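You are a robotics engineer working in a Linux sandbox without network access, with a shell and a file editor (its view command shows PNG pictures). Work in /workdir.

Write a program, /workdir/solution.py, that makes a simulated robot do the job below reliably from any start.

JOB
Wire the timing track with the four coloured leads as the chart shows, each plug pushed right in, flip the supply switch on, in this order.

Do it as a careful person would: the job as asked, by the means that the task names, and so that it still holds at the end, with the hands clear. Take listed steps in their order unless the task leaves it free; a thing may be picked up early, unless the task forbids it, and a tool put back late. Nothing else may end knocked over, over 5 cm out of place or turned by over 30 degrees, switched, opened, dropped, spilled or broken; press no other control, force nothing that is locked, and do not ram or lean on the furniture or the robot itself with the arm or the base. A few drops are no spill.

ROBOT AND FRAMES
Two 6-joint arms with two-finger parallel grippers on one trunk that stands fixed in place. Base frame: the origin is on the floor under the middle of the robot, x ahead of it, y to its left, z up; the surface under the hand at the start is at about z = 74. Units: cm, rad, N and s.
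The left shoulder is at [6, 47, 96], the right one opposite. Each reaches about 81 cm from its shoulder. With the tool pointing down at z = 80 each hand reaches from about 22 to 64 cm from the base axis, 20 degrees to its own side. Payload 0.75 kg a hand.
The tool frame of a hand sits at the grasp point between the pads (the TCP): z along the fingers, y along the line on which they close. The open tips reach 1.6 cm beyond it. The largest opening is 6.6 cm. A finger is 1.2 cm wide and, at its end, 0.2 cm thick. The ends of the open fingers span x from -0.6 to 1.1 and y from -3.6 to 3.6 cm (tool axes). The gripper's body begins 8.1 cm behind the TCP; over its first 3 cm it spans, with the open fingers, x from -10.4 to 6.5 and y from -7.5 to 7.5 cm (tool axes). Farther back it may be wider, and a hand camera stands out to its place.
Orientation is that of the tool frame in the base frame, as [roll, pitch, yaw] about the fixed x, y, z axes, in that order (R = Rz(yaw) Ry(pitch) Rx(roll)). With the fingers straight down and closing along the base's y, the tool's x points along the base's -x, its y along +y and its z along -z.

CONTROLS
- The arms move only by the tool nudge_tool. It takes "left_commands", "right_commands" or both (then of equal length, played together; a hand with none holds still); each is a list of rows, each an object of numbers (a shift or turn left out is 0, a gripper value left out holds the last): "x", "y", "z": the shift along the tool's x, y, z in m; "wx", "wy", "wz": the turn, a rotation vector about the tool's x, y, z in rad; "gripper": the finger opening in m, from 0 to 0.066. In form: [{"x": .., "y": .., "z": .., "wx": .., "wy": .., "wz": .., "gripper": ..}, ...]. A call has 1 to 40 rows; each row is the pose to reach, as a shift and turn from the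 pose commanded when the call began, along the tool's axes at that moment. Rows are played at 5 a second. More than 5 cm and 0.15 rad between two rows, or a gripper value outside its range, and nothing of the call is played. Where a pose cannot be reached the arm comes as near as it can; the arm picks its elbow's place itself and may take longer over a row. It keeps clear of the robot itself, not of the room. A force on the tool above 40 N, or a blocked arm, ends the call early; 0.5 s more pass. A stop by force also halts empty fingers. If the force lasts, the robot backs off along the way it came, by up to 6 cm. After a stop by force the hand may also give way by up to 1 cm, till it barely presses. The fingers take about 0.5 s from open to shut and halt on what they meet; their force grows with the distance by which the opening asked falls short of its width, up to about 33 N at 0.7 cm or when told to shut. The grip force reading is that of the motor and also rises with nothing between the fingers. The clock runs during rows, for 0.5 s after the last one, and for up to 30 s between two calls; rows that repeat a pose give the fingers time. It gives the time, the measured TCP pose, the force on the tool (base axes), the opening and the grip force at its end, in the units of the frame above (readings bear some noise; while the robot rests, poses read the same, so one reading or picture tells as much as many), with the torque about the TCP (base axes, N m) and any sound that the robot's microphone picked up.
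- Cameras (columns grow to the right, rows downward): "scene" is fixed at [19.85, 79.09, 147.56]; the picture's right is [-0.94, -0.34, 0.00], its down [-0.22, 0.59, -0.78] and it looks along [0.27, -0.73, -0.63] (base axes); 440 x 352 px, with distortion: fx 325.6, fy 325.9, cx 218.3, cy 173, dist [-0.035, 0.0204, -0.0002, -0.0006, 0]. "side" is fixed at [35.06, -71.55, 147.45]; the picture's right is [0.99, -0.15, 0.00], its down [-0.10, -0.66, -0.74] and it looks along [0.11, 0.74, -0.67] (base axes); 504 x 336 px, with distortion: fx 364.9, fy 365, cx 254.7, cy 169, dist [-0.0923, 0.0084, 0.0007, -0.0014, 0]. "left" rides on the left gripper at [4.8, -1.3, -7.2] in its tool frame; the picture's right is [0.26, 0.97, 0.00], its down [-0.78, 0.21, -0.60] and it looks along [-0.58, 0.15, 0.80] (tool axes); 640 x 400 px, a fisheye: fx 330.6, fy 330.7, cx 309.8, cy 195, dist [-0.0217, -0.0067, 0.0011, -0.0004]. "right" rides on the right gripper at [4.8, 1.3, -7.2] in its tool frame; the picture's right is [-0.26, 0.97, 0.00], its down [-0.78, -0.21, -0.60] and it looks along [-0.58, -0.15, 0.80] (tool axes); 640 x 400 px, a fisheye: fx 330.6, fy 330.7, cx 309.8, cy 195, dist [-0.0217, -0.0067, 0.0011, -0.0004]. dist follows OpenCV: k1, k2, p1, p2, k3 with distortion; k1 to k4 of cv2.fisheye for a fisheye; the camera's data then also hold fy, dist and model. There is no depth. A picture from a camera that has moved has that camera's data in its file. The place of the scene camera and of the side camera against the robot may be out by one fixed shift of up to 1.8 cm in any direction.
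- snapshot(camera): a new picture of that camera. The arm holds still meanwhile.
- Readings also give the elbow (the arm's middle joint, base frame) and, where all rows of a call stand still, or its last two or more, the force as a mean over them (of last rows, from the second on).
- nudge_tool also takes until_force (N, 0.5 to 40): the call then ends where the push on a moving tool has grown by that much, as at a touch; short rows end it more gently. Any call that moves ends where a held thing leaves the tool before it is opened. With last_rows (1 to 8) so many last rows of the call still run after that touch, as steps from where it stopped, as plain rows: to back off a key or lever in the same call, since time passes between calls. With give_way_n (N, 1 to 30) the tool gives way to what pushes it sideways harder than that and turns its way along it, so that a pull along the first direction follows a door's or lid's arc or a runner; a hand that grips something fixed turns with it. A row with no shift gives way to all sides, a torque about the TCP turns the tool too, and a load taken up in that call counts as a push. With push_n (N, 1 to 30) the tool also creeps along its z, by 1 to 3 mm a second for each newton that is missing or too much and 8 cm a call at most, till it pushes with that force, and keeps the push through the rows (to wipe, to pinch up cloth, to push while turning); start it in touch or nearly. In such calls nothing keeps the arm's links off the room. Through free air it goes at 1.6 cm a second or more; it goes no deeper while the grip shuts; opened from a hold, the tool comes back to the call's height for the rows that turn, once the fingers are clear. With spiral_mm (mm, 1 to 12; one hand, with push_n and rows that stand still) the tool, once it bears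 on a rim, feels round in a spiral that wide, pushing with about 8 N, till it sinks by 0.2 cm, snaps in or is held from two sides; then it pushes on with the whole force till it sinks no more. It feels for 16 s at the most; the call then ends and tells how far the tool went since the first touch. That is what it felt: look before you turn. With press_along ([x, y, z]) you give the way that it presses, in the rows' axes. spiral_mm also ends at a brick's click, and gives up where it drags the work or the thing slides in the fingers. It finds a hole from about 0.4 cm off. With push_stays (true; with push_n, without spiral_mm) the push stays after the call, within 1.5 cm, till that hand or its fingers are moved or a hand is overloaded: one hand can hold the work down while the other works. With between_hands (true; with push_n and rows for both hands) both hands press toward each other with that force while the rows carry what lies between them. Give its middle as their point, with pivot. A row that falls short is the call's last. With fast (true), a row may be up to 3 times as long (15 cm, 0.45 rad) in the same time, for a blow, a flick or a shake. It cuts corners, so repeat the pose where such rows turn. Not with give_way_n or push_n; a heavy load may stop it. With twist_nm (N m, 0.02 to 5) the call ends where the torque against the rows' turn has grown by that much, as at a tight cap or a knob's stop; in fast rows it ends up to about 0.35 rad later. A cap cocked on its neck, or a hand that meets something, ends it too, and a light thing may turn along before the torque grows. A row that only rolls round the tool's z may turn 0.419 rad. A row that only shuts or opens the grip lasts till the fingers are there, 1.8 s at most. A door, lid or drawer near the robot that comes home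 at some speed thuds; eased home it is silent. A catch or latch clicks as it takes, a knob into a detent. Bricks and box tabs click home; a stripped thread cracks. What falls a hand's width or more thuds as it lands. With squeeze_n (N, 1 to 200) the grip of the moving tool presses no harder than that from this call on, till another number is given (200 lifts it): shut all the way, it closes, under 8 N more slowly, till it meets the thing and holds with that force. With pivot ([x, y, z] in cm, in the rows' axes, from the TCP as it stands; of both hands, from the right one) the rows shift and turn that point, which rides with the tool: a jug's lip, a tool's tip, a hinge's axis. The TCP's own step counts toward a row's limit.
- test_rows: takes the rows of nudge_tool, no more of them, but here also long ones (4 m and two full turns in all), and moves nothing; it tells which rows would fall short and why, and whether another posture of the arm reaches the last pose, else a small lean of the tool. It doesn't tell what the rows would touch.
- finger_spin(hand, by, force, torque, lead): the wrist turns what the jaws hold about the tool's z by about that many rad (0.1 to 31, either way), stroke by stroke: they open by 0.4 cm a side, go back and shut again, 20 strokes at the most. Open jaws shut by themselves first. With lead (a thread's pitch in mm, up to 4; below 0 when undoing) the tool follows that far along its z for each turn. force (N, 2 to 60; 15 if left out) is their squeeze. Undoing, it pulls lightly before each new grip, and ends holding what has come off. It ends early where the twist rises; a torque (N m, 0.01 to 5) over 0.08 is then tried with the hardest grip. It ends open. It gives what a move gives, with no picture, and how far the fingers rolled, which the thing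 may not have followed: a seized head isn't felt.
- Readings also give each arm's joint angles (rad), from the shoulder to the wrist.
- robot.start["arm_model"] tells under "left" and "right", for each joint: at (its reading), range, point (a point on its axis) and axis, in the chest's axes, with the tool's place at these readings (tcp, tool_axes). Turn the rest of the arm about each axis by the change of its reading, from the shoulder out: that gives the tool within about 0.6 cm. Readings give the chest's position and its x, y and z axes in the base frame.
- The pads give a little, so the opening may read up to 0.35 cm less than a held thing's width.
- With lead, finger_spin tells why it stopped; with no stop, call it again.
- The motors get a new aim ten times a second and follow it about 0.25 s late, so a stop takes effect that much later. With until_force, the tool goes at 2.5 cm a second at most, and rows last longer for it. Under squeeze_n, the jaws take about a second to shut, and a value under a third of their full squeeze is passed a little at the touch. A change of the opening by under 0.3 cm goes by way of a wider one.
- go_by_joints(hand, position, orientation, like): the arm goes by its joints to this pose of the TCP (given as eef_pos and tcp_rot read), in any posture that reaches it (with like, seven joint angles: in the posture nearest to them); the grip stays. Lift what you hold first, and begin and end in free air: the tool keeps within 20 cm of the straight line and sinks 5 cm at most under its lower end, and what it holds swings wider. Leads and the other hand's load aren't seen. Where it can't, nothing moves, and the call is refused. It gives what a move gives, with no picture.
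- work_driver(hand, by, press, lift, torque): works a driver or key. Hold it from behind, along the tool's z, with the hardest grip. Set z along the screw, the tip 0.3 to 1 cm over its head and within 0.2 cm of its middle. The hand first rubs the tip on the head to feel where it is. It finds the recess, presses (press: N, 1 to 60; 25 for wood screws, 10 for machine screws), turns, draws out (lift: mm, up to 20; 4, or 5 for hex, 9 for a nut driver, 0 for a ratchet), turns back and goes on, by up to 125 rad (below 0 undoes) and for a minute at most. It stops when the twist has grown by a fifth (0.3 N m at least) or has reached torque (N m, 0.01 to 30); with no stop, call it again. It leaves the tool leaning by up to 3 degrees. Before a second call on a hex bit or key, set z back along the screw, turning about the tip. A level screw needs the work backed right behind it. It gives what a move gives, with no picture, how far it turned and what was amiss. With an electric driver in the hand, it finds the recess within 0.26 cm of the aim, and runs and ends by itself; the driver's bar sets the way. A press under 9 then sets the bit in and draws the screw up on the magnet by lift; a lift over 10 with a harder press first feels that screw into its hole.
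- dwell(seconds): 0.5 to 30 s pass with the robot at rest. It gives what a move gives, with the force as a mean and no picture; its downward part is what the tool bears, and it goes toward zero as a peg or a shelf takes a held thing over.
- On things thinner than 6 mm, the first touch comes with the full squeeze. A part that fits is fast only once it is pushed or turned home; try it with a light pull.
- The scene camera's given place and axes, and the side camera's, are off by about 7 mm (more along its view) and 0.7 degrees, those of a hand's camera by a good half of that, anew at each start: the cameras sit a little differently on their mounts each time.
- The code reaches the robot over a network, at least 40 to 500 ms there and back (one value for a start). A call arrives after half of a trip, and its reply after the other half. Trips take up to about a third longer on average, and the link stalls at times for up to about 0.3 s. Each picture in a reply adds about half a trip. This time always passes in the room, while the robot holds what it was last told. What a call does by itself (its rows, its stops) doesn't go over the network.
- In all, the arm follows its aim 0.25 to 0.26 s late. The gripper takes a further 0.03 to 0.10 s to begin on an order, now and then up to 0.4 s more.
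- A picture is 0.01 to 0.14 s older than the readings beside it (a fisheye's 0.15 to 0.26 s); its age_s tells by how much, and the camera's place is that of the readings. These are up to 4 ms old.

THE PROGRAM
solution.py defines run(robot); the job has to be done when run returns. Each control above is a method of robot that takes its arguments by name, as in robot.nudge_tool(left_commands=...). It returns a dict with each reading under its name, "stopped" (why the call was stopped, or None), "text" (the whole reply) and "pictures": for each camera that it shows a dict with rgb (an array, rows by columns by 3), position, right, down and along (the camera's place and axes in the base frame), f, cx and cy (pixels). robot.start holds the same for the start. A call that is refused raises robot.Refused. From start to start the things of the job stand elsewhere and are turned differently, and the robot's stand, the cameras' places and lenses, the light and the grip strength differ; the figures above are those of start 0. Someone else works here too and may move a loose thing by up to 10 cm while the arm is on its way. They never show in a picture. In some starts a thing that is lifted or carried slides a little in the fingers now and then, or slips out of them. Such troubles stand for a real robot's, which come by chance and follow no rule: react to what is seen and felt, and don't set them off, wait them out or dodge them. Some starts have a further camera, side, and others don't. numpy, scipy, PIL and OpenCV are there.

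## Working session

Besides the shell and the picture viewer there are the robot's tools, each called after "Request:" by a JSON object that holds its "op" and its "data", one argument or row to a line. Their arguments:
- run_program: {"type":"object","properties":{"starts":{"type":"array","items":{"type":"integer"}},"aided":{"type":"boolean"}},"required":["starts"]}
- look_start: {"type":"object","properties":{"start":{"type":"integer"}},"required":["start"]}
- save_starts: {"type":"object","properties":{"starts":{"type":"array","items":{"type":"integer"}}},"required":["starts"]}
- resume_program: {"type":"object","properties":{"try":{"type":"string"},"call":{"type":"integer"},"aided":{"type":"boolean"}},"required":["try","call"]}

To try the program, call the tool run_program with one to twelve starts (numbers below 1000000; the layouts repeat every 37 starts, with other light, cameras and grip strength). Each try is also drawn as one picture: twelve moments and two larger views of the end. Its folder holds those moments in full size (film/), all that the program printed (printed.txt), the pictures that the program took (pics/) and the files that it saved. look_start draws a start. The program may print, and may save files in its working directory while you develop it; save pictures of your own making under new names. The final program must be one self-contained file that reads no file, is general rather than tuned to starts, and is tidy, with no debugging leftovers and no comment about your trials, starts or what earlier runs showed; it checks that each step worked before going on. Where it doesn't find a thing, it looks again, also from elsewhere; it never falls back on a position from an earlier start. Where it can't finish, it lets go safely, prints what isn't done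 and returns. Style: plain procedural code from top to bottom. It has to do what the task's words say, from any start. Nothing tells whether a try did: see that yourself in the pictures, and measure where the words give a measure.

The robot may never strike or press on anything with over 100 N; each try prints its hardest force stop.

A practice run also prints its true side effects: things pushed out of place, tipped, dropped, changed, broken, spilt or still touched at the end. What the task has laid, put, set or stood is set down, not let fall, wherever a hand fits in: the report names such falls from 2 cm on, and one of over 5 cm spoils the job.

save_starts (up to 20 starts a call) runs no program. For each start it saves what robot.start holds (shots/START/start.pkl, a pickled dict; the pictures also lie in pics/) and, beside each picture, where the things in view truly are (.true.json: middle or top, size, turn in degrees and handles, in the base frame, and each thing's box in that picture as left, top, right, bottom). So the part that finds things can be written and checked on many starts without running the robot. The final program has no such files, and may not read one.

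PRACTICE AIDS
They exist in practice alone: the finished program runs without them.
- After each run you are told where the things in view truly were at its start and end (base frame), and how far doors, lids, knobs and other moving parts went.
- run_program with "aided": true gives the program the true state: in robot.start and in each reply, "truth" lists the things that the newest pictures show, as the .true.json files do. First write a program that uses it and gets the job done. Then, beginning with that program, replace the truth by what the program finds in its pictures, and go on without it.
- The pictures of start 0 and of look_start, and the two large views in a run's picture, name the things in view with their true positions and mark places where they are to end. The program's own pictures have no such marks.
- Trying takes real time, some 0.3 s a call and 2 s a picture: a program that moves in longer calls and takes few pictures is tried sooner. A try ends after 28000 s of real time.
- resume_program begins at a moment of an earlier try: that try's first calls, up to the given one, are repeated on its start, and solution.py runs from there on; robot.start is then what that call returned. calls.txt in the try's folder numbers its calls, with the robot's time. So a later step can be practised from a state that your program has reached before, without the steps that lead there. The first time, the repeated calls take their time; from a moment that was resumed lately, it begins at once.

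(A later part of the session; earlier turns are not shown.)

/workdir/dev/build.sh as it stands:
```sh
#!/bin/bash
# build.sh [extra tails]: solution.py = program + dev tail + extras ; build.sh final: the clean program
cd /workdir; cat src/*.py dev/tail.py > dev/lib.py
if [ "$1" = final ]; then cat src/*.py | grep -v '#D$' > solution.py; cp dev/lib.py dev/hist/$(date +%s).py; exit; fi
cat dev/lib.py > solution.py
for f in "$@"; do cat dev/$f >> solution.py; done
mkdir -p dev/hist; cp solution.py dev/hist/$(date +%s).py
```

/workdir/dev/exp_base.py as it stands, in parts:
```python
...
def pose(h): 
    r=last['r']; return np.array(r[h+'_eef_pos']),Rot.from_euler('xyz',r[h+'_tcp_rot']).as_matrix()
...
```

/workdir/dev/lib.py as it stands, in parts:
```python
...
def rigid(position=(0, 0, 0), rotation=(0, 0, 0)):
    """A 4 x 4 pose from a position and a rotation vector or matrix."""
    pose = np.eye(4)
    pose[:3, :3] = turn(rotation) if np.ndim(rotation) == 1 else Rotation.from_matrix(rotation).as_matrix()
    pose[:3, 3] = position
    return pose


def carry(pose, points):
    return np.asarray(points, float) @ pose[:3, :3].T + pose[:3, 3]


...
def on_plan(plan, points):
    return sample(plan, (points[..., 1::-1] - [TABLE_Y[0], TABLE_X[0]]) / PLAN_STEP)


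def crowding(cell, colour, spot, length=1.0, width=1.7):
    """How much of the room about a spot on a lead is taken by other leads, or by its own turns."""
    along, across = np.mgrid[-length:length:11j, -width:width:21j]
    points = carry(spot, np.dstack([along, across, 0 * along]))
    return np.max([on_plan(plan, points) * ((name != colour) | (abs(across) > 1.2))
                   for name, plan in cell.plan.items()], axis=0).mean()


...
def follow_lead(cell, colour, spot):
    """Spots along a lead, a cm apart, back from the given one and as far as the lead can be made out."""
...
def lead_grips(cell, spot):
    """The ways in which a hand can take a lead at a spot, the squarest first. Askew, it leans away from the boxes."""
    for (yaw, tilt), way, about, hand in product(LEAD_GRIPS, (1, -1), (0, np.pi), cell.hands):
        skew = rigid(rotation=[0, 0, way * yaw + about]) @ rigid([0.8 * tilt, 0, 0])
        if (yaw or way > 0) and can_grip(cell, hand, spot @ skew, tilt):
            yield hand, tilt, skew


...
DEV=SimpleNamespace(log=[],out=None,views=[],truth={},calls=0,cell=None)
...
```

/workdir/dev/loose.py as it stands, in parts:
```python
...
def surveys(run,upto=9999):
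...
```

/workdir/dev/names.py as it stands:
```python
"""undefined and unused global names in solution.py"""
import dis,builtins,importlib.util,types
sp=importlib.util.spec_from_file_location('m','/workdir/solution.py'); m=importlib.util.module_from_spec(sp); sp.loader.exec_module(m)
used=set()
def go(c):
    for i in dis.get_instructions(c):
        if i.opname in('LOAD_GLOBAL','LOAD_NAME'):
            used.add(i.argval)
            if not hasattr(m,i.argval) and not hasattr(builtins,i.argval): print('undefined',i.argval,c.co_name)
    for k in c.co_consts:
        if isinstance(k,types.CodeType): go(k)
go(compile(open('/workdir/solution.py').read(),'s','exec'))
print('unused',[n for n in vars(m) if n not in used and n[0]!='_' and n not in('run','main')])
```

```bash
cd /workdir; cat src/e_look.py src/f_work.py
```

```text
# ---------------------------------------------------------------- looking around

WIDE, NARROW = 6.6, 2.7  # openings of the fingers
TILT = 0.35  # of the fingers, ahead from the vertical
PLAN_STEP = 0.2  # cm between the points of the plan of the table
# From where each hand reads the print at first: x, y and z of the fingertips, and the way it faces.
LOOKOUTS = {
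    "left": [(-13, 27, 10, -0.26), (-10, 36, 7, 0.3), (-15, 33, 12, -0.4), (-13, 24, 11, 0.0), (-12, 42, 10, 0.0)],
    "right": [(-13, 2, 10, 0.26), (-10, 3, 7, 0.7), (-15, 6, 12, 0.5), (-13, -3, 11, 0.4), (-12, 9, 10, 0.3)],
}


def park(cell, hand, inward=0.26):
    """Raises the open hand over its own side of the table, out of the other one's way."""
    tool = tool_pose(np.array([36, hand.side * 34, TABLE_HEIGHT + 29]), -hand.side * inward)
    travel(cell, hand, inv(boxes_in_base(cell.state)) @ tool, WIDE)


def get_bearings(cell):
    """Finds how the cameras sit on the hands, and where the boxes are for either arm."""
    pictures = cell.robot.start["pictures"]
    for hand in cell.hands:
        hand.calibrated = calibrate_mount(hand, make_view(pictures[hand.name], None))
        realign(cell, hand)
    for inward in (0.26, 0.6, 0.0, 0.26):
        found = find_timer(cell, pictures.values())
        for hand in cell.hands:
            park(cell, hand, inward)
        if found:
            break
        pictures = {name: cell.robot.snapshot(camera=name)["pictures"][name] for name in pictures}
    else:
        raise GiveUp("the timer isn't to be seen")
    for hand in cell.hands:
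        calibrate_arm(cell, hand)
        park(cell, hand)


def calibrate_arm(cell, hand):
    """Looks at the print until two views in a row bear each other out."""
    before, agreeing = (cell.state.copy(), cell.cov.copy()), 0
    for *tip, yaw in LOOKOUTS[hand.name] * 2:
        travel(cell, hand, tool_pose(np.array(tip), yaw, TILT), WIDE)
        view = look(cell, hand)
        hand.calibrated = hand.calibrated or calibrate_mount(hand, view)
        agreeing = agreeing + 1 if hand.calibrated and len(locate(cell, hand, view)) >= 6 else 0
        if agreeing == 2:
            return
        if not agreeing:
            cell.state[:], cell.cov[:] = before
    raise GiveUp(f"the {hand.name} camera doesn't find the boxes")


def seated_shadow(cell, view):
    return shadow(view, [part + socket_place(socket) for socket, colour in cell.seated.items()
                         for part in plug_solids(colour)[:3]], margin=2)


def look_at_boxes(cell, hand):
    view = look(cell, hand)
    view.marks = locate(cell, hand, view, seated_shadow(cell, view))
    return view


def look_at_table(cell, hand):
    """A view in which neither the boxes nor the plugs in them count as leads."""
    view = look_at_boxes(cell, hand)
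    near = [box for box in OBSTACLES if (box.mean(0) - view.pose[:3, 3]) @ view.pose[:3, 2] > 0]
    view.colours["black"] &= ~shadow(view, [np.array(list(product(*box.T))) for box in near])
    for socket, colour in cell.seated.items():
        view.colours[colour] &= ~shadow(view, [plug_solids(colour)[0] + socket_place(socket)], margin=4)
    return view


def survey(cell, aside):
    """Looks over the table with both hands. Draws a plan of each colour, and gives the loose plugs, clearest first."""
    x, y = np.mgrid[TABLE_X[0]:TABLE_X[1]:PLAN_STEP, TABLE_Y[0]:TABLE_Y[1]:PLAN_STEP]
    places = np.dstack([x, y, 0 * x + 0.3])
    cell.plan, nearest, plugs = {colour: np.zeros(x.shape, np.float32) for colour in CHART}, 0 * x + 99, []
    for hand in sorted(cell.hands, key=lambda hand: hand.read[2, 3]):
        for ahead, tilt in ((-16.5, 0.03), (-26, -0.07)):
            tip = np.array([ahead, 16 + hand.side * (18 + aside), 32])
            travel(cell, hand, tool_pose(tip, -hand.side * (0.26 + 0.02 * aside), tilt), WIDE)
            view = look_at_table(cell, hand)
            pixels, distance = project(view, places), norm(places - view.pose[:3, 3], axis=2)
            better = (sample(grown(view.hidden, 2), pixels, 1) < 0.01) & (distance < nearest)
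            nearest[better] = distance[better]
            for colour, sockets in CHART.items():
                cell.plan[colour][better] = sample(view.colours[colour], pixels)[better]
                if set(sockets) - set(cell.seated):
                    plugs += spot_plugs(view, colour)
    cell.plan["black"] = cv2.morphologyEx(cell.plan["black"], cv2.MORPH_TOPHAT, np.ones((11, 11)))
    kept = []
    for plug in sorted(plugs, key=lambda plug: -plug.clarity):
        if all(other.colour != plug.colour or norm(other.pose[:3, 3] - plug.pose[:3, 3]) > 4 for other in kept):
            kept.append(plug)
            say('plug', plug.colour, pose_text(plug.pose), plug.clarity, 'crowd', plug_crowding(cell, plug))  #D
    return kept


def on_plan(plan, points):
    return sample(plan, (points[..., 1::-1] - [TABLE_Y[0], TABLE_X[0]]) / PLAN_STEP)


def crowding(cell, colour, spot, length=1.0, width=1.7):
    """How much of the room about a spot on a lead is taken by other leads, or by its own turns."""
    along, across = np.mgrid[-length:length:11j, -width:width:21j]
    points = carry(spot, np.dstack([along, across, 0 * along]))
    return np.max([on_plan(plan, points) * ((name != colour) | (abs(across) > 1.2))
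                   for name, plan in cell.plan.items()], axis=0).mean()


def plug_crowding(cell, plug):
    """How much is in the way of the fingers at a plug, or would be lifted by its nose."""
    return max(crowding(cell, plug.colour, plug.pose @ rigid(GRIP_POINT)),
               0.3 * crowding(cell, plug.colour, plug.pose @ rigid([0.3, 0, 0]), 1.1, 1.2))


def follow_lead(cell, colour, spot):
    """Spots along a lead, a cm apart, back from the given one and as far as the lead can be made out."""
    plan = cv2.GaussianBlur(cell.plan[colour], (0, 0), 1)
    spots, unseen = [rigid([*spot[:2, 3], 0.2], [0, 0, heading(spot)])], 0
    bends = np.linspace(-0.6, 0.6, 25)
    ways = -np.c_[np.cos(bends), np.sin(bends), 0 * bends]
    while len(spots) < LEAD_LENGTH and unseen < 3:
        scores = on_plan(plan, carry(spots[-1], ways[:, None] * np.linspace(0.5, 2, 7)[:, None])).mean(1)
        best = (scores - 0.2 * abs(bends)).argmax()
        unseen = unseen + 1 if scores[best] < 0.15 else 0
        spots.append(spots[-1] @ rigid(ways[best], [0, 0, bends[best]]))
    return spots[:len(spots) - unseen]


def lost_end(cell, colour, known):
    """Where a lead passes out of sight, on the longest stretch that leads away from its known end; or None."""
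    seeds = np.argwhere(cell.plan[colour] > 0.6) * PLAN_STEP + [TABLE_X[0], TABLE_Y[0]]
    seeds = seeds[(seeds[:, 0] > TABLE_X[0] + 3) & (seeds[:, 0] < -3) & (seeds[:, 1] < TABLE_Y[1] - 3)]
    longest = []
    for x, y in cell.chance.permutation(seeds)[:25]:
        end = follow_lead(cell, colour, rigid([x, y, 0], [0, 0, cell.chance.uniform(0, 2 * np.pi)]))[-1]
        longest = max(longest, follow_lead(cell, colour, end @ ABOUT_TURN), key=len)
    if len(longest) < 8:
        return None
    return max(longest[0], longest[-1] @ ABOUT_TURN, key=lambda end: norm(end[:3, 3] - known))


# ---------------------------------------------------------------- picking up and laying down

CARRY_HEIGHT = 5.1  # of the fingertips: just clear of the leads that are plugged in
IN_HAND = np.array([0.2, 0.06, 0.2, 0.2, 0.08, 0.015])


def grip_pose(spot, tilt, height=0.0):
    """The tool with the fingertips astride a spot, at this height over the table."""
    return tool_pose(np.r_[spot[:2, 3], height + 0.54 * abs(np.sin(tilt))], heading(spot), tilt)


def hover_pose(spot, tilt):
    return grip_pose(spot, tilt) @ rigid([0.8, 0, -7])


def can_grip(cell, hand, spot, tilt, margin=0.0):
    return all(clearance(cell, tool, NARROW) > 0.7 and ease(hand, posture(cell, hand, tool)) > margin
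               for tool in (grip_pose(spot, tilt), hover_pose(spot, tilt)))


def touch_down(cell, hand, tool):
    """Lowers the hand to a pose on the table, and on until it no longer follows."""
    for depth in np.arange(0.25, 1.3, 0.25):
        move(cell, hand, nudged(tool, [0, 0, -depth]), stride=0.6, free=False)
        if true_tool(cell, hand)[2, 3] - tool[2, 3] + depth > 0.27:
            return


def reach_down(cell, hand, spot, tilt, find):
    """Sets the open fingertips on the table astride a spot, which find(view, spot, close) sights anew on the way."""
    def sight(close):
        found = find(look_at_table(cell, hand), spot, close)
        if found is None or clearance(cell, grip_pose(found, tilt), NARROW) < 0.3:
            raise GiveUp("the lead doesn't lie as it did")
        say('sight', pose_text(found))  #D
        return found

    travel(cell, hand, hover_pose(spot, tilt), NARROW)
    spot = sight(False)
    for _ in range(2):
        move(cell, hand, grip_pose(spot, tilt, 1.8), stride=2.0)
        spot = sight(True)
        touch_down(cell, hand, grip_pose(spot, tilt))
        spot = sight(True)
        miss = carry(inv(spot) @ true_tool(cell, hand), FINGER_TIP)
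        say('miss', miss)  #D
        if abs(miss[0]) < 0.6 and abs(miss[1]) < 0.7 and miss[2] < 0.1 + 0.6 * abs(tilt):
            return spot
        shift(cell, hand, [0, 0, 3])
    raise GiveUp("the fingers don't come down astride the lead")


def take_hold(cell, hand, colour, pose, widths):
    """Shuts the fingers on what lies between them at this pose, and checks its width."""
    tool = true_tool(cell, hand)
    hand.load = SimpleNamespace(colour=colour, pose=inv(tool) @ pose, origin=tool, widths=widths)
    set_opening(cell, hand, 0)
    check_hold(hand)


def check_hold(hand):
    if not hand.load.widths[0] < hand.width < hand.load.widths[1]:
        raise GiveUp(f"the {hand.name} fingers don't hold just what they should")


def pick(cell, hand, plug, tilt):
    """Grips a plug on the table from behind."""
    def find(view, spot, close):
        pose = spot @ rigid(-GRIP_POINT)
        if close:
            pose, match = fit_plug(view, plug.colour, pose, ON_TABLE * [1, 1, 3, 1, 1, 1])
            say('match', match)  #D
            return pose @ rigid(GRIP_POINT) if match > 0.5 else None
        return next((other.pose @ rigid(GRIP_POINT) for other in spot_plugs(view, plug.colour)
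                     if norm(step_between(pose, other.pose) * [1, 1, 1, 0, 0, 5]) < 3), None)

    spot = reach_down(cell, hand, plug.pose @ rigid(GRIP_POINT), tilt, 0.0, find)
    take_hold(cell, hand, plug.colour, spot @ rigid(-GRIP_POINT), (0.9, 1.33))


def carrying_way(start, goal, height=CARRY_HEIGHT):
    """The poses by which a hand carries a lead: up, then low along the boxes, to above its goal."""
    first, last = carry(start, FINGER_TIP), carry(goal, FINGER_TIP)
    raised, above = nudged(start, [0, 0, height - first[2]]), nudged(goal, [0, 0, height - last[2]])
    return [raised, nudged(raised, [np.clip(first[0], -20, -10) - first[0], 0.15 * (last[1] - first[1]), 0]),
            nudged(above, [min(-10 - last[0], 0), 0, 0]), above]


def lay_down(cell, hand, tool):
    """Sets down what the hand holds, with the tool at this pose."""
    if norm(step_between(true_tool(cell, hand), tool)) > 1:
        move(cell, hand, *carrying_way(true_tool(cell, hand), tool), nudged(tool, [0, 0, 1.5]))
        touch_down(cell, hand, tool)
    let_go(cell, hand)


def let_go(cell, hand):
    """Opens the fingers and lifts them off."""
    hand.load = None
    set_opening(cell, hand, max(hand.width, NARROW))
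    if true_tool(cell, hand)[2, 3] < 7:
        shift(cell, hand, -6 * true_tool(cell, hand)[:3, 2])


def recover(cell, hand):
    """After a step that failed: lays back what the hand still holds, or at least sets it down, and lifts it off."""
    tool = true_tool(cell, hand)
    tip = carry(tool, FINGER_TIP)
    if hand.load and hand.width > 0.12:
        for goal in (hand.load.origin, nudged(tool, [min(-9 - tip[0], 0), 0, 0.3 - tip[2]])):
            with suppress(GiveUp):
                return lay_down(cell, hand, goal)
    with suppress(GiveUp):
        let_go(cell, hand)


def hand_over(cell, hand, plug, tilt, spot):
    """Lays a plug where the other hand can take it."""
    pick(cell, hand, plug, tilt)
    lay_down(cell, hand, grip_pose(spot, tilt))


def pull_clear(cell, hand, colour, spot, tilt, skew, goal):
    """Takes a lead at a spot, with the hand askew to it, and draws it along so that its plug comes to lie free."""
    def find(view, near, _):
        found = find_lead(view, colour, near @ inv(skew))
        return None if found is None else found @ skew

    spot = reach_down(cell, hand, spot @ skew, tilt, find)
    take_hold(cell, hand, colour, spot, (0.12, 0.5))
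    start = true_tool(cell, hand)
    move(cell, hand, nudged(start, [0, 0, 3]), grip_pose(goal, tilt, 3), grip_pose(goal, tilt, 0.5), stride=2.0)
    let_go(cell, hand)


# ---------------------------------------------------------------- plugging in

IN_SOCKET = np.array([0.5, 0.03, 0.03, 0.2, 0.03, 0.02])


def socket_pose(socket, tilt, roll, back=0.0):
    """The tool when the plug that it holds is this far from home."""
    tip = socket_place(socket) + turn([roll, 0, 0]) @ (GRIP_POINT - [back, 0, 0.45])
    return tool_pose(tip, 0.0, tilt, roll)


def roll_for(cell, hand, socket, tilt):
    """The least roll toward its own side with which a hand reaches a socket, or None."""
    for roll in -hand.side * np.radians([0, 8, 16, 24, 32]):
        tools = [socket_pose(socket, tilt, roll, back) for back in (-1.5, 0, 5)]
        if clearance(cell, tools[1], NARROW) > 0.7 and within_reach(cell, hand, *tools, margin=0.02):
            return roll
    return None


def load_pose(cell, hand):
    return true_tool(cell, hand) @ hand.load.pose


def pin_depth(cell, hand, socket):
    return carry(load_pose(cell, hand), [PINS[hand.load.colour][0], 0, 0])[0] - socket_place(socket)[0]


def look_at_load(cell, hand):
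    """Sees how the plug sits in the fingers, and where the hand is before the boxes. Tells whether it saw the plug."""
    check_hold(hand)
    view, load, tool = look(cell, hand), hand.load, true_tool(cell, hand)
    roll, pitch = np.arctan2(-load.pose[1, 2], load.pose[1, 1]), np.arctan2(-load.pose[2, 0], load.pose[0, 0])
    between_pads = rigid(carry(load.pose, GRIP_POINT) * [1, 0, 1], [0, pitch, 0]) @ rigid(-GRIP_POINT, [roll, 0, 0])
    pose, match = fit_plug(view, load.colour, tool @ between_pads, IN_HAND)
    if match < 0.7:
        slid, _ = fit_plug(view, load.colour, tool @ between_pads, IN_HAND * [2.5, 1, 2, 1, 2.5, 1])
        slid, better = fit_plug(view, load.colour, slid, IN_HAND)
        pose, match = (slid, better) if better > match + 0.1 else (pose, match)
    if match > 0.5:
        load.pose = inv(tool) @ pose
    covered = shadow(view, [carry(tool @ load.pose, part) for part in plug_solids(load.colour)], margin=2)
    locate(cell, hand, view, covered | seated_shadow(cell, view))
    say('load', pose_text(rigid(rotation=[0, np.pi, 0]) @ load.pose), match, 'at', pose_text(load_pose(cell, hand)))  #D
    return match > 0.5


def aligned_pose(cell, hand, socket, depth):
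    """The tool when its plug points straight into the socket, with the pin's tip this deep."""
    axes = load_pose(cell, hand)[:3, :3]
    home = rigid(socket_place(socket), turn(np.cross(axes[:, 0], [1, 0, 0])) @ axes) @ inv(hand.load.pose)
    if clearance(cell, home, NARROW) < 0.2 or ease(hand, posture(cell, hand, home)) < -0.03:
        raise GiveUp("the plug sits badly in the fingers")
    return nudged(home, [depth - PINS[hand.load.colour][0], 0, 0])


def try_socket(cell, hand, socket, offset):
    """Feels for the socket's mouth with the pin, and pushes the plug home. Tells whether it snapped in."""
    length = PINS[hand.load.colour][0]
    heard = move(cell, hand, *(nudged(aligned_pose(cell, hand, socket, depth), offset) for depth in (-0.6, 0.55)),
                 stride=0.2, free=False)
    say('tip err', carry(load_pose(cell, hand), [length, 0, 0]) - socket_place(socket))  #D
    for force in (5, 9, 13):
        if "snap" not in heard and pin_depth(cell, hand, socket) > 0.28:
            heard = push(cell, hand, aligned_pose(cell, hand, socket, length + 0.1), np.array([force, 0, 0]))
            say('pushed', carry(load_pose(cell, hand), [length, 0, 0]) - socket_place(socket))  #D
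    say('RESULT', socket, hand.name, "snap" in heard)  #D
    return "snap" in heard


def seat(cell, hand, socket):
    """Brings the plug that the hand holds before a socket home, and lets go of it."""
    for attempt in range(7):
        move(cell, hand, aligned_pose(cell, hand, socket, -1.1), stride=0.6)
        if not look_at_load(cell, hand) and attempt > 2:
            break
        if try_socket(cell, hand, socket, np.r_[0, cell.chance.normal(0, 0.015 * attempt, 2)]):
            cell.seated[socket] = hand.load.colour
            return let_go(cell, hand)
        if pin_depth(cell, hand, socket) > 0.28:
            shift(cell, hand, [-pin_depth(cell, hand, socket) - 2, 0, 0], 0.5, free=False)
    raise GiveUp(f"the plug doesn't go into {socket}")


def plug_in(cell, hand, plug, tilt, socket, roll):
    """Takes a plug from the table and pushes it home in a socket."""
    pick(cell, hand, plug, tilt)
    move(cell, hand, *carrying_way(true_tool(cell, hand), socket_pose(socket, tilt, roll, 4.0)))
    if not look_at_load(cell, hand):
        shift(cell, hand, [-2, 0, 0])
        if not look_at_load(cell, hand):
            raise GiveUp("the plug has shifted in the fingers")
    seat(cell, hand, socket)
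    gap_at(look_at_boxes(cell, hand), socket, plug.colour)  #D


def gap_at(view, socket, colour):
    """How far a plug stands out of its socket in this view; None if none is seen there."""
    pose, match = fit_plug(view, colour, rigid(socket_place(socket)), IN_SOCKET)
    say('gap', socket, socket_place(socket)[0] - pose[0, 3], match)  #D
    return socket_place(socket)[0] - pose[0, 3] if match > 0.5 else None
```

```bash
cd /workdir; cat src/g_plan.py src/h_switch.py dev/tail.py; cat dev/loose.py
```

```text
# ---------------------------------------------------------------- choosing the next step

TILTS = np.radians([20, 26, 14, 33])
LEAD_GRIPS = [(0.0, 0.1), (0.0, 0.3), (0.5, 0.3), (0.5, 0.55), (0.75, 0.55)]  # turn against the lead, tilt


def slack(cell, colour, places, used=0.0):
    """How much of a lead that is plugged in at one end is to spare with a point of it at these places."""
    for socket in CHART[colour]:
        if socket in cell.seated:
            tail = socket_place(socket) - [BODY_LENGTH + SLEEVE_LENGTH, 0, 0]
            return LEAD_LENGTH - used - norm(places - tail, axis=-1)
    return LEAD_LENGTH + 0 * places[..., 0]


def can_carry(cell, hand, start, goal):
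    way = [start, *carrying_way(start, goal), goal]
    return (within_reach(cell, hand, *way)
            and all(clearance(cell, tool, 2 * PLUG_RADIUS) > 0.5 for tool in way_through(cell, hand, way)))


def plan_plugging(cell, socket, plug):
    """The step that takes a plug straight to its socket, or None."""
    spot, steps = plug.pose @ rigid(GRIP_POINT), []
    for hand, tilt in product(cell.hands, TILTS):
        roll = roll_for(cell, hand, socket, tilt) if can_grip(cell, hand, spot, tilt) else None
        if roll is not None and can_carry(cell, hand, grip_pose(spot, tilt), socket_pose(socket, tilt, roll, 4)):
            steps.append((abs(roll) + 2 * abs(tilt - TILT), (plug_in, hand, plug, tilt, socket, roll)))
    return min(steps, key=lambda step: step[0])[1] if steps else None


def plan_handing_over(cell, socket, plug):
    """The step that lays a plug on a free spot from which it can be taken to its socket, or None."""
    start = plug.pose @ rigid(GRIP_POINT)
    givers = [(hand, tilt) for tilt, hand in product([*TILTS, 0.0, -0.25], cell.hands)
              if can_grip(cell, hand, start, tilt)]
    takers = [(hand, tilt) for tilt, hand in product(TILTS[:2], cell.hands)
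              if roll_for(cell, hand, socket, tilt) is not None]
    spots = [rigid([x, y - cell.state[1], 0], [0, 0, yaw])
             for x, y, yaw in product(range(-23, -9, 2), range(-8, 9, 2), np.radians(range(-75, 76, 25)))]

    def cost(spot):
        return (25 * crowding(cell, plug.colour, spot, 3.0, 3.0) + 0.03 * norm((spot - start)[:2, 3])
                - 0.03 * spot[0, 3] + 0.5 * abs(wrapped(heading(spot) - heading(start))) + 0.1 * cell.chance.random())

    for spot in sorted(spots, key=cost) if givers else []:
        if (slack(cell, plug.colour, carry(spot, [-3, 0, 0])) > 3 and norm((spot - start)[:2, 3]) > 3
                and any(can_grip(cell, hand, spot, tilt, margin=0.06) for hand, tilt in takers)):
            for hand, tilt in givers[:2]:
                if can_grip(cell, hand, spot, tilt) and can_carry(cell, hand, grip_pose(start, tilt), grip_pose(spot, tilt)):
                    return hand_over, hand, plug, tilt, spot
    return None


def lead_grips(cell, spot):
    """The ways in which a hand can take a lead at a spot, the squarest first. Askew, it leans away from the boxes."""
    for (yaw, tilt), way, about, hand in product(LEAD_GRIPS, (1, -1), (0, np.pi), cell.hands):
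        skew = rigid(rotation=[0, 0, way * yaw + about]) @ rigid([0.8 * tilt, 0, 0])
        if (yaw or way > 0) and can_grip(cell, hand, spot @ skew, tilt):
            yield hand, tilt, skew


def plan_pulling(cell, socket, plug):
    """The step that draws a plug by its lead to where there's room around it, or None."""
    taken = np.max([plan for colour, plan in cell.plan.items() if colour != plug.colour], axis=0) > 0.5
    room = PLAN_STEP * cv2.distanceTransform((~taken).astype(np.uint8), cv2.DIST_L2, 5)
    start, options = carry(plug.pose, GRIP_POINT) * [1, 1, 0], []
    ways = np.array([[x, y, 0] for x, y in product(range(-20, 21, 2), repeat=2)])
    spots = follow_lead(cell, plug.colour, plug.pose @ rigid([-BODY_LENGTH - SLEEVE_LENGTH, 0, 0]))
    for length, spot in list(enumerate(spots))[3:30]:
        if crowding(cell, plug.colour, spot, 1.4) > 0.02:
            continue
        goals, trailing = spot[:3, 3] + ways, start + 0 * ways
        for part in np.linspace(0.1, 1, 10):
            lead = spot[:3, 3] + part * ways - trailing
            trailing = trailing + lead * np.maximum(1 - (length + 2) / (norm(lead, axis=1) + 1e-6), 0)[:, None]
        costs = (0.03 * norm(ways, axis=1) + 0.04 * length + 0.02 * abs(trailing[:, 1] - SOCKETS[socket][1])
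                 - 0.5 * np.minimum(on_plan(room, trailing[None])[0], 4)
                 - 0.5 * np.minimum(distance_to_obstacles(trailing, cell.seated), 6)
                 + np.maximum(lead[:, 0] / (norm(lead, axis=1) + 1e-6), 0) + 0.2 * cell.chance.random(len(ways)))
        good = ((goals[:, 0] > TABLE_X[0] + 4) & (goals[:, 0] < -7) & (goals[:, 1] < TABLE_Y[1] - 5)
                & (norm(trailing - start, axis=1) > 3) & (slack(cell, plug.colour, goals, length) > 3))
        if good.any():
            options.append((costs[good].min(), spot, goals[good][np.argsort(costs[good])[:6]]))
    for _, spot, places in sorted(options, key=lambda option: option[0]):
        for hand, tilt, skew in lead_grips(cell, spot):
            for goal in (rigid(place, (spot @ skew)[:3, :3]) for place in places):
                ends = grip_pose(spot @ skew, tilt, 3), grip_pose(goal, tilt, 3)
                if (can_grip(cell, hand, goal, tilt) and within_reach(cell, hand, *ends)
                        and all(clearance(cell, tool, 0.4) > 0.5 for tool in line(*ends))):
                    return pull_clear, hand, plug.colour, spot, tilt, skew, goal
    return None


def order_of_work(plugs):
    """The sockets in an order in which no lead is laid over plugs that are still to be taken.

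    The two leads nearest to the boxes go first, their outer ends before those on the timer.
    """
    near, far = np.split(np.array(sorted(CHART, key=lambda colour: -np.mean(
        [plug.pose[0, 3] for plug in plugs if plug.colour == colour][:2] or [0]))), 2)
    return ([CHART[colour][end] for end in (1, 0) for colour in near]
            + [CHART[colour][end] for colour in far for end in (1, 0)])


def choose_step(cell, plugs, order):
    """The next step, as a function with its hand and further arguments, or None. What has failed comes later."""
    options = []
    for colour, sockets in CHART.items():
        empty = [socket for socket in sockets if socket not in cell.seated]
        loose = [plug for plug in plugs if plug.colour == colour][:len(empty)]
        middle = np.mean([SOCKETS[socket][1] for socket in sockets])
        for socket in empty if loose else []:
            plug = max(loose, key=lambda plug: plug.pose[1, 3] * (SOCKETS[socket][1] - middle))
            doubt, crowded = 3 * (len(empty) - len(loose)), 1.5 * (plug_crowding(cell, plug) > 0.03)
            options += [(doubt + crowded, plan_plugging, socket, plug), (doubt + 0.2, plan_pulling, socket, plug),
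                        (doubt + crowded + 0.1, plan_handing_over, socket, plug)]
        if empty:
            known = [socket_place(socket) for socket in sockets if socket not in empty] + [plug.pose[:3, 3] for plug in loose]
            end = lost_end(cell, colour, known[0] if known else np.zeros(3))
            if end is not None:
                unseen = SimpleNamespace(colour=colour, pose=end @ rigid([BODY_LENGTH + SLEEVE_LENGTH, 0, 0]))
                options.append((0.5 if len(loose) < len(empty) else 4, plan_pulling, empty[0], unseen))

    def cost(option):
        extra, planner, socket, _ = option
        return extra + 0.3 * order.index(socket) + 0.6 * max(cell.tries[socket, planner] - 1, 0)

    for _, planner, socket, plug in sorted(options, key=cost):
        step = planner(cell, socket, plug)
        if step:
            cell.tries[socket, planner] += 1
            say('STEP', socket, step[0].__name__, step[1].name, *[pose_text(a) if np.ndim(a) == 2 else a for a in step[3:]])  #D
            return step
    return None


def wire(cell):
    """Plugs in all that is still loose, with a new look at the table before each step."""
    fruitless, order = 0, None
    while len(cell.seated) < len(SOCKETS):
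        if fruitless > 4 or cell.stops > 10 or sum(cell.tries.values()) > 50:
            raise GiveUp("a plug can't be found, reached or pushed in")
        if sum(cell.tries.values()) > 20: raise GiveUp("dev limit")  #D
        fruitless += 1
        try:
            plugs = survey(cell, 3 * (fruitless - 1))
            order = order or order_of_work(plugs)
            step = choose_step(cell, plugs, order)
            if step:
                fruitless, (action, hand, *arguments) = 0, step
                park(cell, cell.hands[hand.side > 0])
                action(cell, hand, *arguments)
        except GiveUp:
            say('SETBACK', sys.exc_info()[1])  #D
            recover(cell, min(cell.hands, key=lambda hand: hand.read[2, 3]))


# ---------------------------------------------------------------- the switch

SWITCH = np.array([4.1, 0.0, 7.9])


def switch_on(cell):
    hand = cell.hands[1]
    travel(cell, hand, tool_pose(SWITCH + [-4, 0, 5], 0, TILT), WIDE)
    look_at_boxes(cell, hand)
    move(cell, hand, tool_pose(SWITCH + [-0.7, 0, 2], 0, TILT), opening=0)
    look(cell, hand)
    for depth in np.arange(-0.6, 1.0, 0.3):
        if "click" in move(cell, hand, tool_pose(SWITCH + [-0.7, 0, -depth], 0, TILT), stride=0.3, free=False):
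            break
    shift(cell, hand, [0, 0, 3])
    travel(cell, hand, tool_pose(SWITCH + [-4, 0, 5], 0, TILT), WIDE)
    look_at_boxes(cell, hand)


def run(robot):
    cell = set_up(robot)
    try:
        get_bearings(cell)
        wire(cell)
        park(cell, cell.hands[0])
        switch_on(cell)
    except GiveUp as reason:
        print("Not done:", reason, sorted(set(SOCKETS) - set(cell.seated)))
    for hand in sorted(cell.hands, key=lambda hand: hand.read[2, 3]):
        with suppress(GiveUp):
            park(cell, hand)

# ======== dev tail
import pickle, time, traceback, os, sys
np.set_printoptions(precision=2,suppress=True,linewidth=220)
DEV=SimpleNamespace(log=[],out=None,views=[],truth={},calls=0,cell=None)
def say(*a):
    if DEV.out: print(f'{DEV.calls:3d}',*[('%.2f'%x if isinstance(x,(float,np.floating)) else x) for x in a],file=DEV.out,flush=True)
def trace_move(cell,hand,reply,n,options):
    DEV.cell=cell
    T=true_tool(cell,hand); e=step_between(forward(hand,getattr(hand,'target',hand.joints))[0],hand.read)
    extra=[l for l in reply['text'].split('\n') if l and not l.startswith(('left','right','t:','chest','stop'))]
    say('  mv',hand.name[0],n,'tip',carry(T,FINGER_TIP),'yaw %.0f'%np.degrees(facing(T)),'err',e[:3],'F',hand.force.round(0),'w',float(hand.width),options or '',(reply['stopped'] or '')[:110],extra or '')
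def trace_view(view,hand):
    view.number=DEV.calls; view.marks=[]; view.fits=[]; view.who=hand.name
    if os.environ.get('KEEP'): DEV.views.append(view)
def pose_text(p): return f"{p[:3,3]} ypr {Rotation.from_matrix(p[:3,:3]).as_euler('ZYX',degrees=True).round(1)}"
_locate,_fit_plug=locate,fit_plug
def locate(cell,hand,view,*a,**k):
    T=true_tool(cell,hand); m=_locate(cell,hand,view,*a,**k); d=step_between(T,true_tool(cell,hand)); view.marks=m
    say('  loc',len(m),[x.socket for x in m if x.socket],d[:3],np.degrees(d[3:]).round(1)); return m
def fit_plug(view,colour,*a,**k):
    r=_fit_plug(view,colour,*a,**k)
    if hasattr(view,'fits'): view.fits.append((colour,inv(view.pose)@r[0],r[1]))
    return r
class Recorder:
    def __init__(s,robot): s.r=robot; s.start=robot.start; s.Refused=robot.Refused; DEV.log.append(('start',{},robot.start))
    def __getattr__(s,name):
        def call(**kw):
            DEV.calls+=1
            try: r=getattr(s.r,name)(**kw)
            except s.Refused as e: DEV.log.append((name,kw,str(e))); say('REFUSED',e); raise
            DEV.log.append((name,kw,r)); return r
        return call
def run(robot,inner=globals().get('run')):
    DEV.out=open('trace.txt','w'); t=time.time()
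    try: (globals().get('main') or inner)(Recorder(robot))
    except Exception: say(traceback.format_exc()); print(traceback.format_exc()[-600:])
    finally:
        if not os.environ.get('KEEP'): pickle.dump(DEV.log,open('log.pkl','wb'))
        say('END real %.0f cpu %.0f'%(time.time()-t,time.process_time()),'sim',[l[2]['t'] for l in DEV.log if isinstance(l[2],dict) and 't' in l[2]][-1])
        if DEV.cell: say('state',DEV.cell.state[:4],*[np.degrees(DEV.cell.state[h.offsets]).round(1) for h in DEV.cell.hands],*[h.mount[:3,3] for h in DEV.cell.hands])
"""loose.py RUN: plays a log under the current code, whatever its calls were; gives the cell at survey ends"""
import sys,pickle,time,re; sys.path.insert(0,'/workdir/dev')
import lib; from lib import *
def surveys(run,upto=9999):
    L=pickle.load(open(f'/workdir/runs/{run}/log.pkl','rb')); st=L[0][2]
    tr=open(f'/workdir/runs/{run}/trace.txt').read().split('\n')
    ends=sorted({int(l.split()[0]) for l in tr if 'crowd' in l or 'STEP' in l})
    got={int(l.split()[0]):re.search('RESULT (.*) (left|right)',l)[1] for l in tr if 'RESULT' in l and l.endswith('True')}
    cell=set_up(SimpleNamespace(start=st)); find_timer(cell,st['pictures'].values())
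    for h in cell.hands: calibrate_mount(h,make_view(st['pictures'][h.name],None))
    snaps=[]
    for i,l in enumerate(L[:upto+1]):
        if i in got: cell.seated[got[i]]=[c for c in CHART if got[i] in CHART[c]][0]
        if l[0] in('nudge_tool','go_by_joints'): take_readings(cell,l[2]); last=l[2]
        if l[0]=='snapshot' and l[1]['camera'] in('left','right'):
            snaps.append((l[1]['camera'],last,l[2]))
            if len(snaps)<=4: cell.robot.snapshot=lambda camera:l[2]; look_at_boxes(cell,cell.hands[l[1]['camera']=='right'])
        if i in ends:
            Q=snaps[-4:]
            def tv(cell,hand,*a):
                q=[q for q in Q if q[0]==hand.name][0]; Q[:]=[x for x in Q if x is not q]; take_readings(cell,q[1]); cell.robot.snapshot=lambda camera:q[2]
            lib.travel=tv; DEV.calls=i
            yield i,cell,(lambda:survey(cell,0))
if __name__=='__main__':
    order=None
    for i,cell,sv in surveys(sys.argv[1]):
        DEV.out=None; t=time.time(); plugs=sv(); order=order or order_of_work(plugs); t1=time.time(); DEV.out=sys.stdout
        print(i,*[f'{p.colour[0]}{p.pose[:2,3].round(0)}{plug_crowding(cell,p):.2f}' for p in plugs]); choose_step(cell,plugs,order); print('   t %.1f %.1f'%(t1-t,time.time()-t1))
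    print(order)
```

```bash
cd /workdir; sed -i 's/rigid(GRIP_POINT), tilt, 0.0, find)/rigid(GRIP_POINT), tilt, find)/' src/f_work.py; dev/build.sh; python3 dev/names.py; cat dev/dry.py | head -60; cd dev; timeout 400 python3 loose.py 009_start26
```

```text
unused []
"""dry run against an ideal arm with old pictures: catches typos"""
import sys,pickle,os,importlib.util,numpy as np
sp=importlib.util.spec_from_file_location('m','/workdir/solution.py'); m=importlib.util.module_from_spec(sp); sp.loader.exec_module(m)
from types import SimpleNamespace
st=pickle.load(open('/workdir/shots/0/start.pkl','rb'))
class R:
    class Refused(Exception): pass
    start=st
    def __init__(s): s.c=m.set_up(SimpleNamespace(start=st)); s.r=dict(st,stopped=None,text='')
    def put(s,h,T):
        h.aim=T; q=m.solve_joints(h,T,h.joints); h.joints=q
        s.r=dict(s.r); s.r[h.name+'_eef_pos']=T[:3,3].tolist(); s.r[h.name+'_tcp_rot']=m.Rotation.from_matrix(T[:3,:3]).as_euler('xyz'); s.r[h.name+'_joint angles']=np.insert(q,2,0)
    def nudge_tool(s,**k):
        for h in s.c.hands:
            A=h.aim
            for x in k.get(h.name+'_commands',[]): s.put(h,A@m.rigid([100*x[c] for c in 'xyz'],[x['w'+c] for c in 'xyz']))
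        return s.r
    def go_by_joints(s,hand,position,orientation,like): s.put(s.c.hands[hand=='right'],m.rigid(position,m.Rotation.from_euler('xyz',orientation).as_matrix())); return s.r
    def snapshot(s,camera): return st
os.chdir('/tmp'); os.environ['KEEP']='1'; m.run(R())
22 r[ -7. -13.]0.00 r[-5. 36.]0.01 b[-13.  36.]0.00 y[-26.  -9.]0.00 y[-25.  44.]0.01 g[-10.   3.]0.02 g[ 1. 54.]0.02 b[-14. -18.]0.03 b[-1. 17.]0.00
 22 STEP FINISH plug_in right 0.35 FINISH 0.00
   t 0.6 1.3
59 y[-25.  -8.]0.00 r[-5. 36.]0.00 y[-24.  44.]0.00 r[ -7. -13.]0.00 g[-9.  4.]0.00 g[ 1. 54.]0.03 b[-13.  36.]0.00 b[-13. -18.]0.00
 59 STEP FINISH plug_in right 0.35 FINISH 0.00
   t 1.0 1.1
97 y[-25.  -9.]0.00 r[-6. 30.]0.01 y[-25.  44.]0.01 g[ 1. 54.]0.03 b[-13.  35.]0.00 b[-14. -18.]0.00 g[-12.   2.]0.22
 97 STEP START pull_clear left [-2.89 21.62  0.2 ] ypr [66.3  0.   0. ] 0.55 [ 0.39 -0.21  0.  ] ypr [-28.6   0.    0. ] [-22.89  15.62   0.2 ] ypr [37.6  0.   0. ]
   t 0.5 0.9
121 y[-26.  -9.]0.00 y[-25.  44.]0.00 b[-13.  36.]0.00 r[-6. 31.]0.01 g[ 1. 54.]0.02 b[-14. -18.]0.10 g[-12.   2.]0.21 b[-2. 10.]0.01 b[-1. 17.]0.00
121 STEP START pull_clear left [-2.12 32.47  0.2 ] ypr [75.1  0.   0. ] 0.30 [-0.21 -0.12  0.  ] ypr [-151.4    0.     0. ] [-20.12  32.47   0.2 ] ypr [-76.3   0.    0. ]
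   t 0.6 0.8
146 y[-26.  -9.]0.00 r[-6. 30.]0.01 y[-25.  44.]0.01 b[-14. -18.]0.10 g[ 1. 54.]0.03 b[-13.  35.]0.00 g[-12.   3.]0.18 b[-2. 10.]0.01 b[-1.  3.]0.00
146 STEP 1 pull_clear left [-4.36 19.72  0.2 ] ypr [-136.4    0.     0. ] 0.30 [-0.24  0.    0.  ] ypr [180.   0.   0.] [-24.36  37.72   0.2 ] ypr [43.6  0.   0. ]
   t 0.6 0.3
170 y[-26.  -9.]0.00 r[-6. 30.]0.00 y[-25.  44.]0.02 b[-14. -18.]0.06 g[ 1. 54.]0.03 b[-13.  36.]0.00 g[-12.   3.]0.16 b[-0. 10.]0.03
170 STEP 1 pull_clear left [-4.32 19.8   0.2 ] ypr [-133.    0.    0.] 0.30 [-0.24  0.    0.  ] ypr [180.   0.   0.] [-24.32  37.8    0.2 ] ypr [47.  0.  0.]
   t 0.5 0.4
196 y[-26.  -9.]0.00 r[-6. 31.]0.01 b[-13.  36.]0.00 y[-25.  44.]0.01 b[-14. -18.]0.04 g[ 1. 54.]0.02 g[-12.   2.]0.17 b[1. 9.]0.01
196 STEP START pull_clear left [-2.38 22.67  0.2 ] ypr [75.2  0.   0. ] 0.55 [ 0.32 -0.3   0.  ] ypr [-43.   0.   0.] [-20.38  12.67   0.2 ] ypr [32.3  0.   0. ]
   t 0.5 1.0
['START', 'FINISH', '1', '2', 'DC OUT', 'DC IN', 'SPLIT', '3']
```

```bash
cd /workdir/dev; cat > t7.py <<'E'
from loose import *
for i,cell,sv in surveys('009_start26',100):
    DEV.out=None; plugs=sv()
    if i<97: continue
    g=[p for p in plugs if p.colour=='green' and p.pose[1,3]>40][0]
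    sp=follow_lead(cell,'green',g.pose@rigid([-3.9,0,0]))
    for k,s in enumerate(sp[:30]):
        along, across = np.mgrid[-1.4:1.4:11j, -1.7:1.7:21j]
        points = carry(s, np.dstack([along, across, 0 * along]))
        print(k,s[:2,3],'%.3f'%crowding(cell,'green',s,1.4),{n:round(float(on_plan(p,points).mean()),2) for n,p in cell.plan.items()},[(h.name,t) for h,t,_ in lead_grips(cell,s)][:2])
    im=np.ones(cell.plan['red'].shape+(3,))*255
    for n,c in (('black',(0,0,0)),('red',(0,0,255)),('green',(0,160,0)),('yellow',(0,200,230))): im[cell.plan[n]>.5]=c
    cv2.imwrite('/workdir/view/a.png',cv2.resize(im[::-1,::-1].astype(np.uint8),None,fx=2.5,fy=2.5))
E
python3 t7.py; cd ..; python3 dev/plans.py 009_start26 "2,3"
```

```text
0 [ 0.67 50.07] 0.037 {'green': 0.2, 'black': 0.04, 'red': 0.0, 'yellow': 0.0} []
1 [ 0.56 49.08] 0.046 {'green': 0.13, 'black': 0.05, 'red': 0.0, 'yellow': 0.0} []
2 [ 0.4  48.09] 0.024 {'green': 0.1, 'black': 0.02, 'red': 0.0, 'yellow': 0.0} []
3 [ 0.23 47.11] 0.012 {'green': 0.09, 'black': 0.01, 'red': 0.0, 'yellow': 0.0} []
4 [ 0.22 46.11] 0.000 {'green': 0.08, 'black': 0.0, 'red': 0.0, 'yellow': 0.0} []
5 [ 0.2  45.11] 0.000 {'green': 0.08, 'black': 0.0, 'red': 0.0, 'yellow': 0.0} []
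6 [ 0.29 44.11] 0.000 {'green': 0.06, 'black': 0.0, 'red': 0.0, 'yellow': 0.0} []
7 [ 0.38 43.11] 0.000 {'green': 0.07, 'black': 0.0, 'red': 0.0, 'yellow': 0.0} []
8 [ 0.36 42.11] 0.000 {'green': 0.08, 'black': 0.0, 'red': 0.0, 'yellow': 0.0} []
9 [ 0.25 41.12] 0.000 {'green': 0.09, 'black': 0.0, 'red': 0.0, 'yellow': 0.0} []
10 [-0.01 40.16] 0.000 {'green': 0.1, 'black': 0.0, 'red': 0.0, 'yellow': 0.0} []
11 [-0.32 39.2 ] 0.000 {'green': 0.09, 'black': 0.0, 'red': 0.0, 'yellow': 0.0} []
12 [-0.63 38.25] 0.000 {'green': 0.09, 'black': 0.0, 'red': 0.0, 'yellow': 0.0} []
13 [-0.89 37.29] 0.000 {'green': 0.08, 'black': 0.0, 'red': 0.0, 'yellow': 0.0} []
14 [-1.06 36.3 ] 0.000 {'green': 0.08, 'black': 0.0, 'red': 0.0, 'yellow': 0.0} []
15 [-1.27 35.32] 0.000 {'green': 0.08, 'black': 0.0, 'red': 0.0, 'yellow': 0.0} []
16 [-1.53 34.36] 0.000 {'green': 0.08, 'black': 0.0, 'red': 0.0, 'yellow': 0.0} []
17 [-1.79 33.39] 0.000 {'green': 0.08, 'black': 0.0, 'red': 0.0, 'yellow': 0.0} []
18 [-2.05 32.43] 0.000 {'green': 0.09, 'black': 0.0, 'red': 0.0, 'yellow': 0.0} []
19 [-2.27 31.45] 0.000 {'green': 0.1, 'black': 0.0, 'red': 0.0, 'yellow': 0.0} []
20 [-2.38 30.46] 0.000 {'green': 0.09, 'black': 0.0, 'red': 0.0, 'yellow': 0.0} []
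21 [-2.4  29.46] 0.000 {'green': 0.09, 'black': 0.0, 'red': 0.0, 'yellow': 0.0} []
22 [-2.41 28.46] 0.000 {'green': 0.08, 'black': 0.0, 'red': 0.0, 'yellow': 0.0} []
23 [-2.37 27.46] 0.000 {'green': 0.09, 'black': 0.0, 'red': 0.0, 'yellow': 0.0} []
24 [-2.24 26.47] 0.000 {'green': 0.1, 'black': 0.0, 'red': 0.0, 'yellow': 0.0} []
25 [-2.1  25.48] 0.000 {'green': 0.09, 'black': 0.0, 'red': 0.0, 'yellow': 0.0} []
26 [-2.07 24.48] 0.000 {'green': 0.09, 'black': 0.0, 'red': 0.0, 'yellow': 0.0} []
27 [-2.18 23.48] 0.000 {'green': 0.09, 'black': 0.0, 'red': 0.0, 'yellow': 0.0} []
28 [-2.49 22.53] 0.000 {'green': 0.09, 'black': 0.0, 'red': 0.0, 'yellow': 0.0} [('left', 0.55)]
29 [-2.89 21.62] 0.000 {'green': 0.08, 'black': 0.0, 'red': 0.0, 'yellow': 0.0} [('left', 0.55), ('left', 0.55)]Traceback (most recent call last):
  File "/workdir/dev/plans.py", line 24, in <module>
    mont(ims,min(len(ims),1950//ims[0].shape[1]),'/workdir/view/b.png',lab)
                                ~~~^^^
IndexError: list index out of range
```

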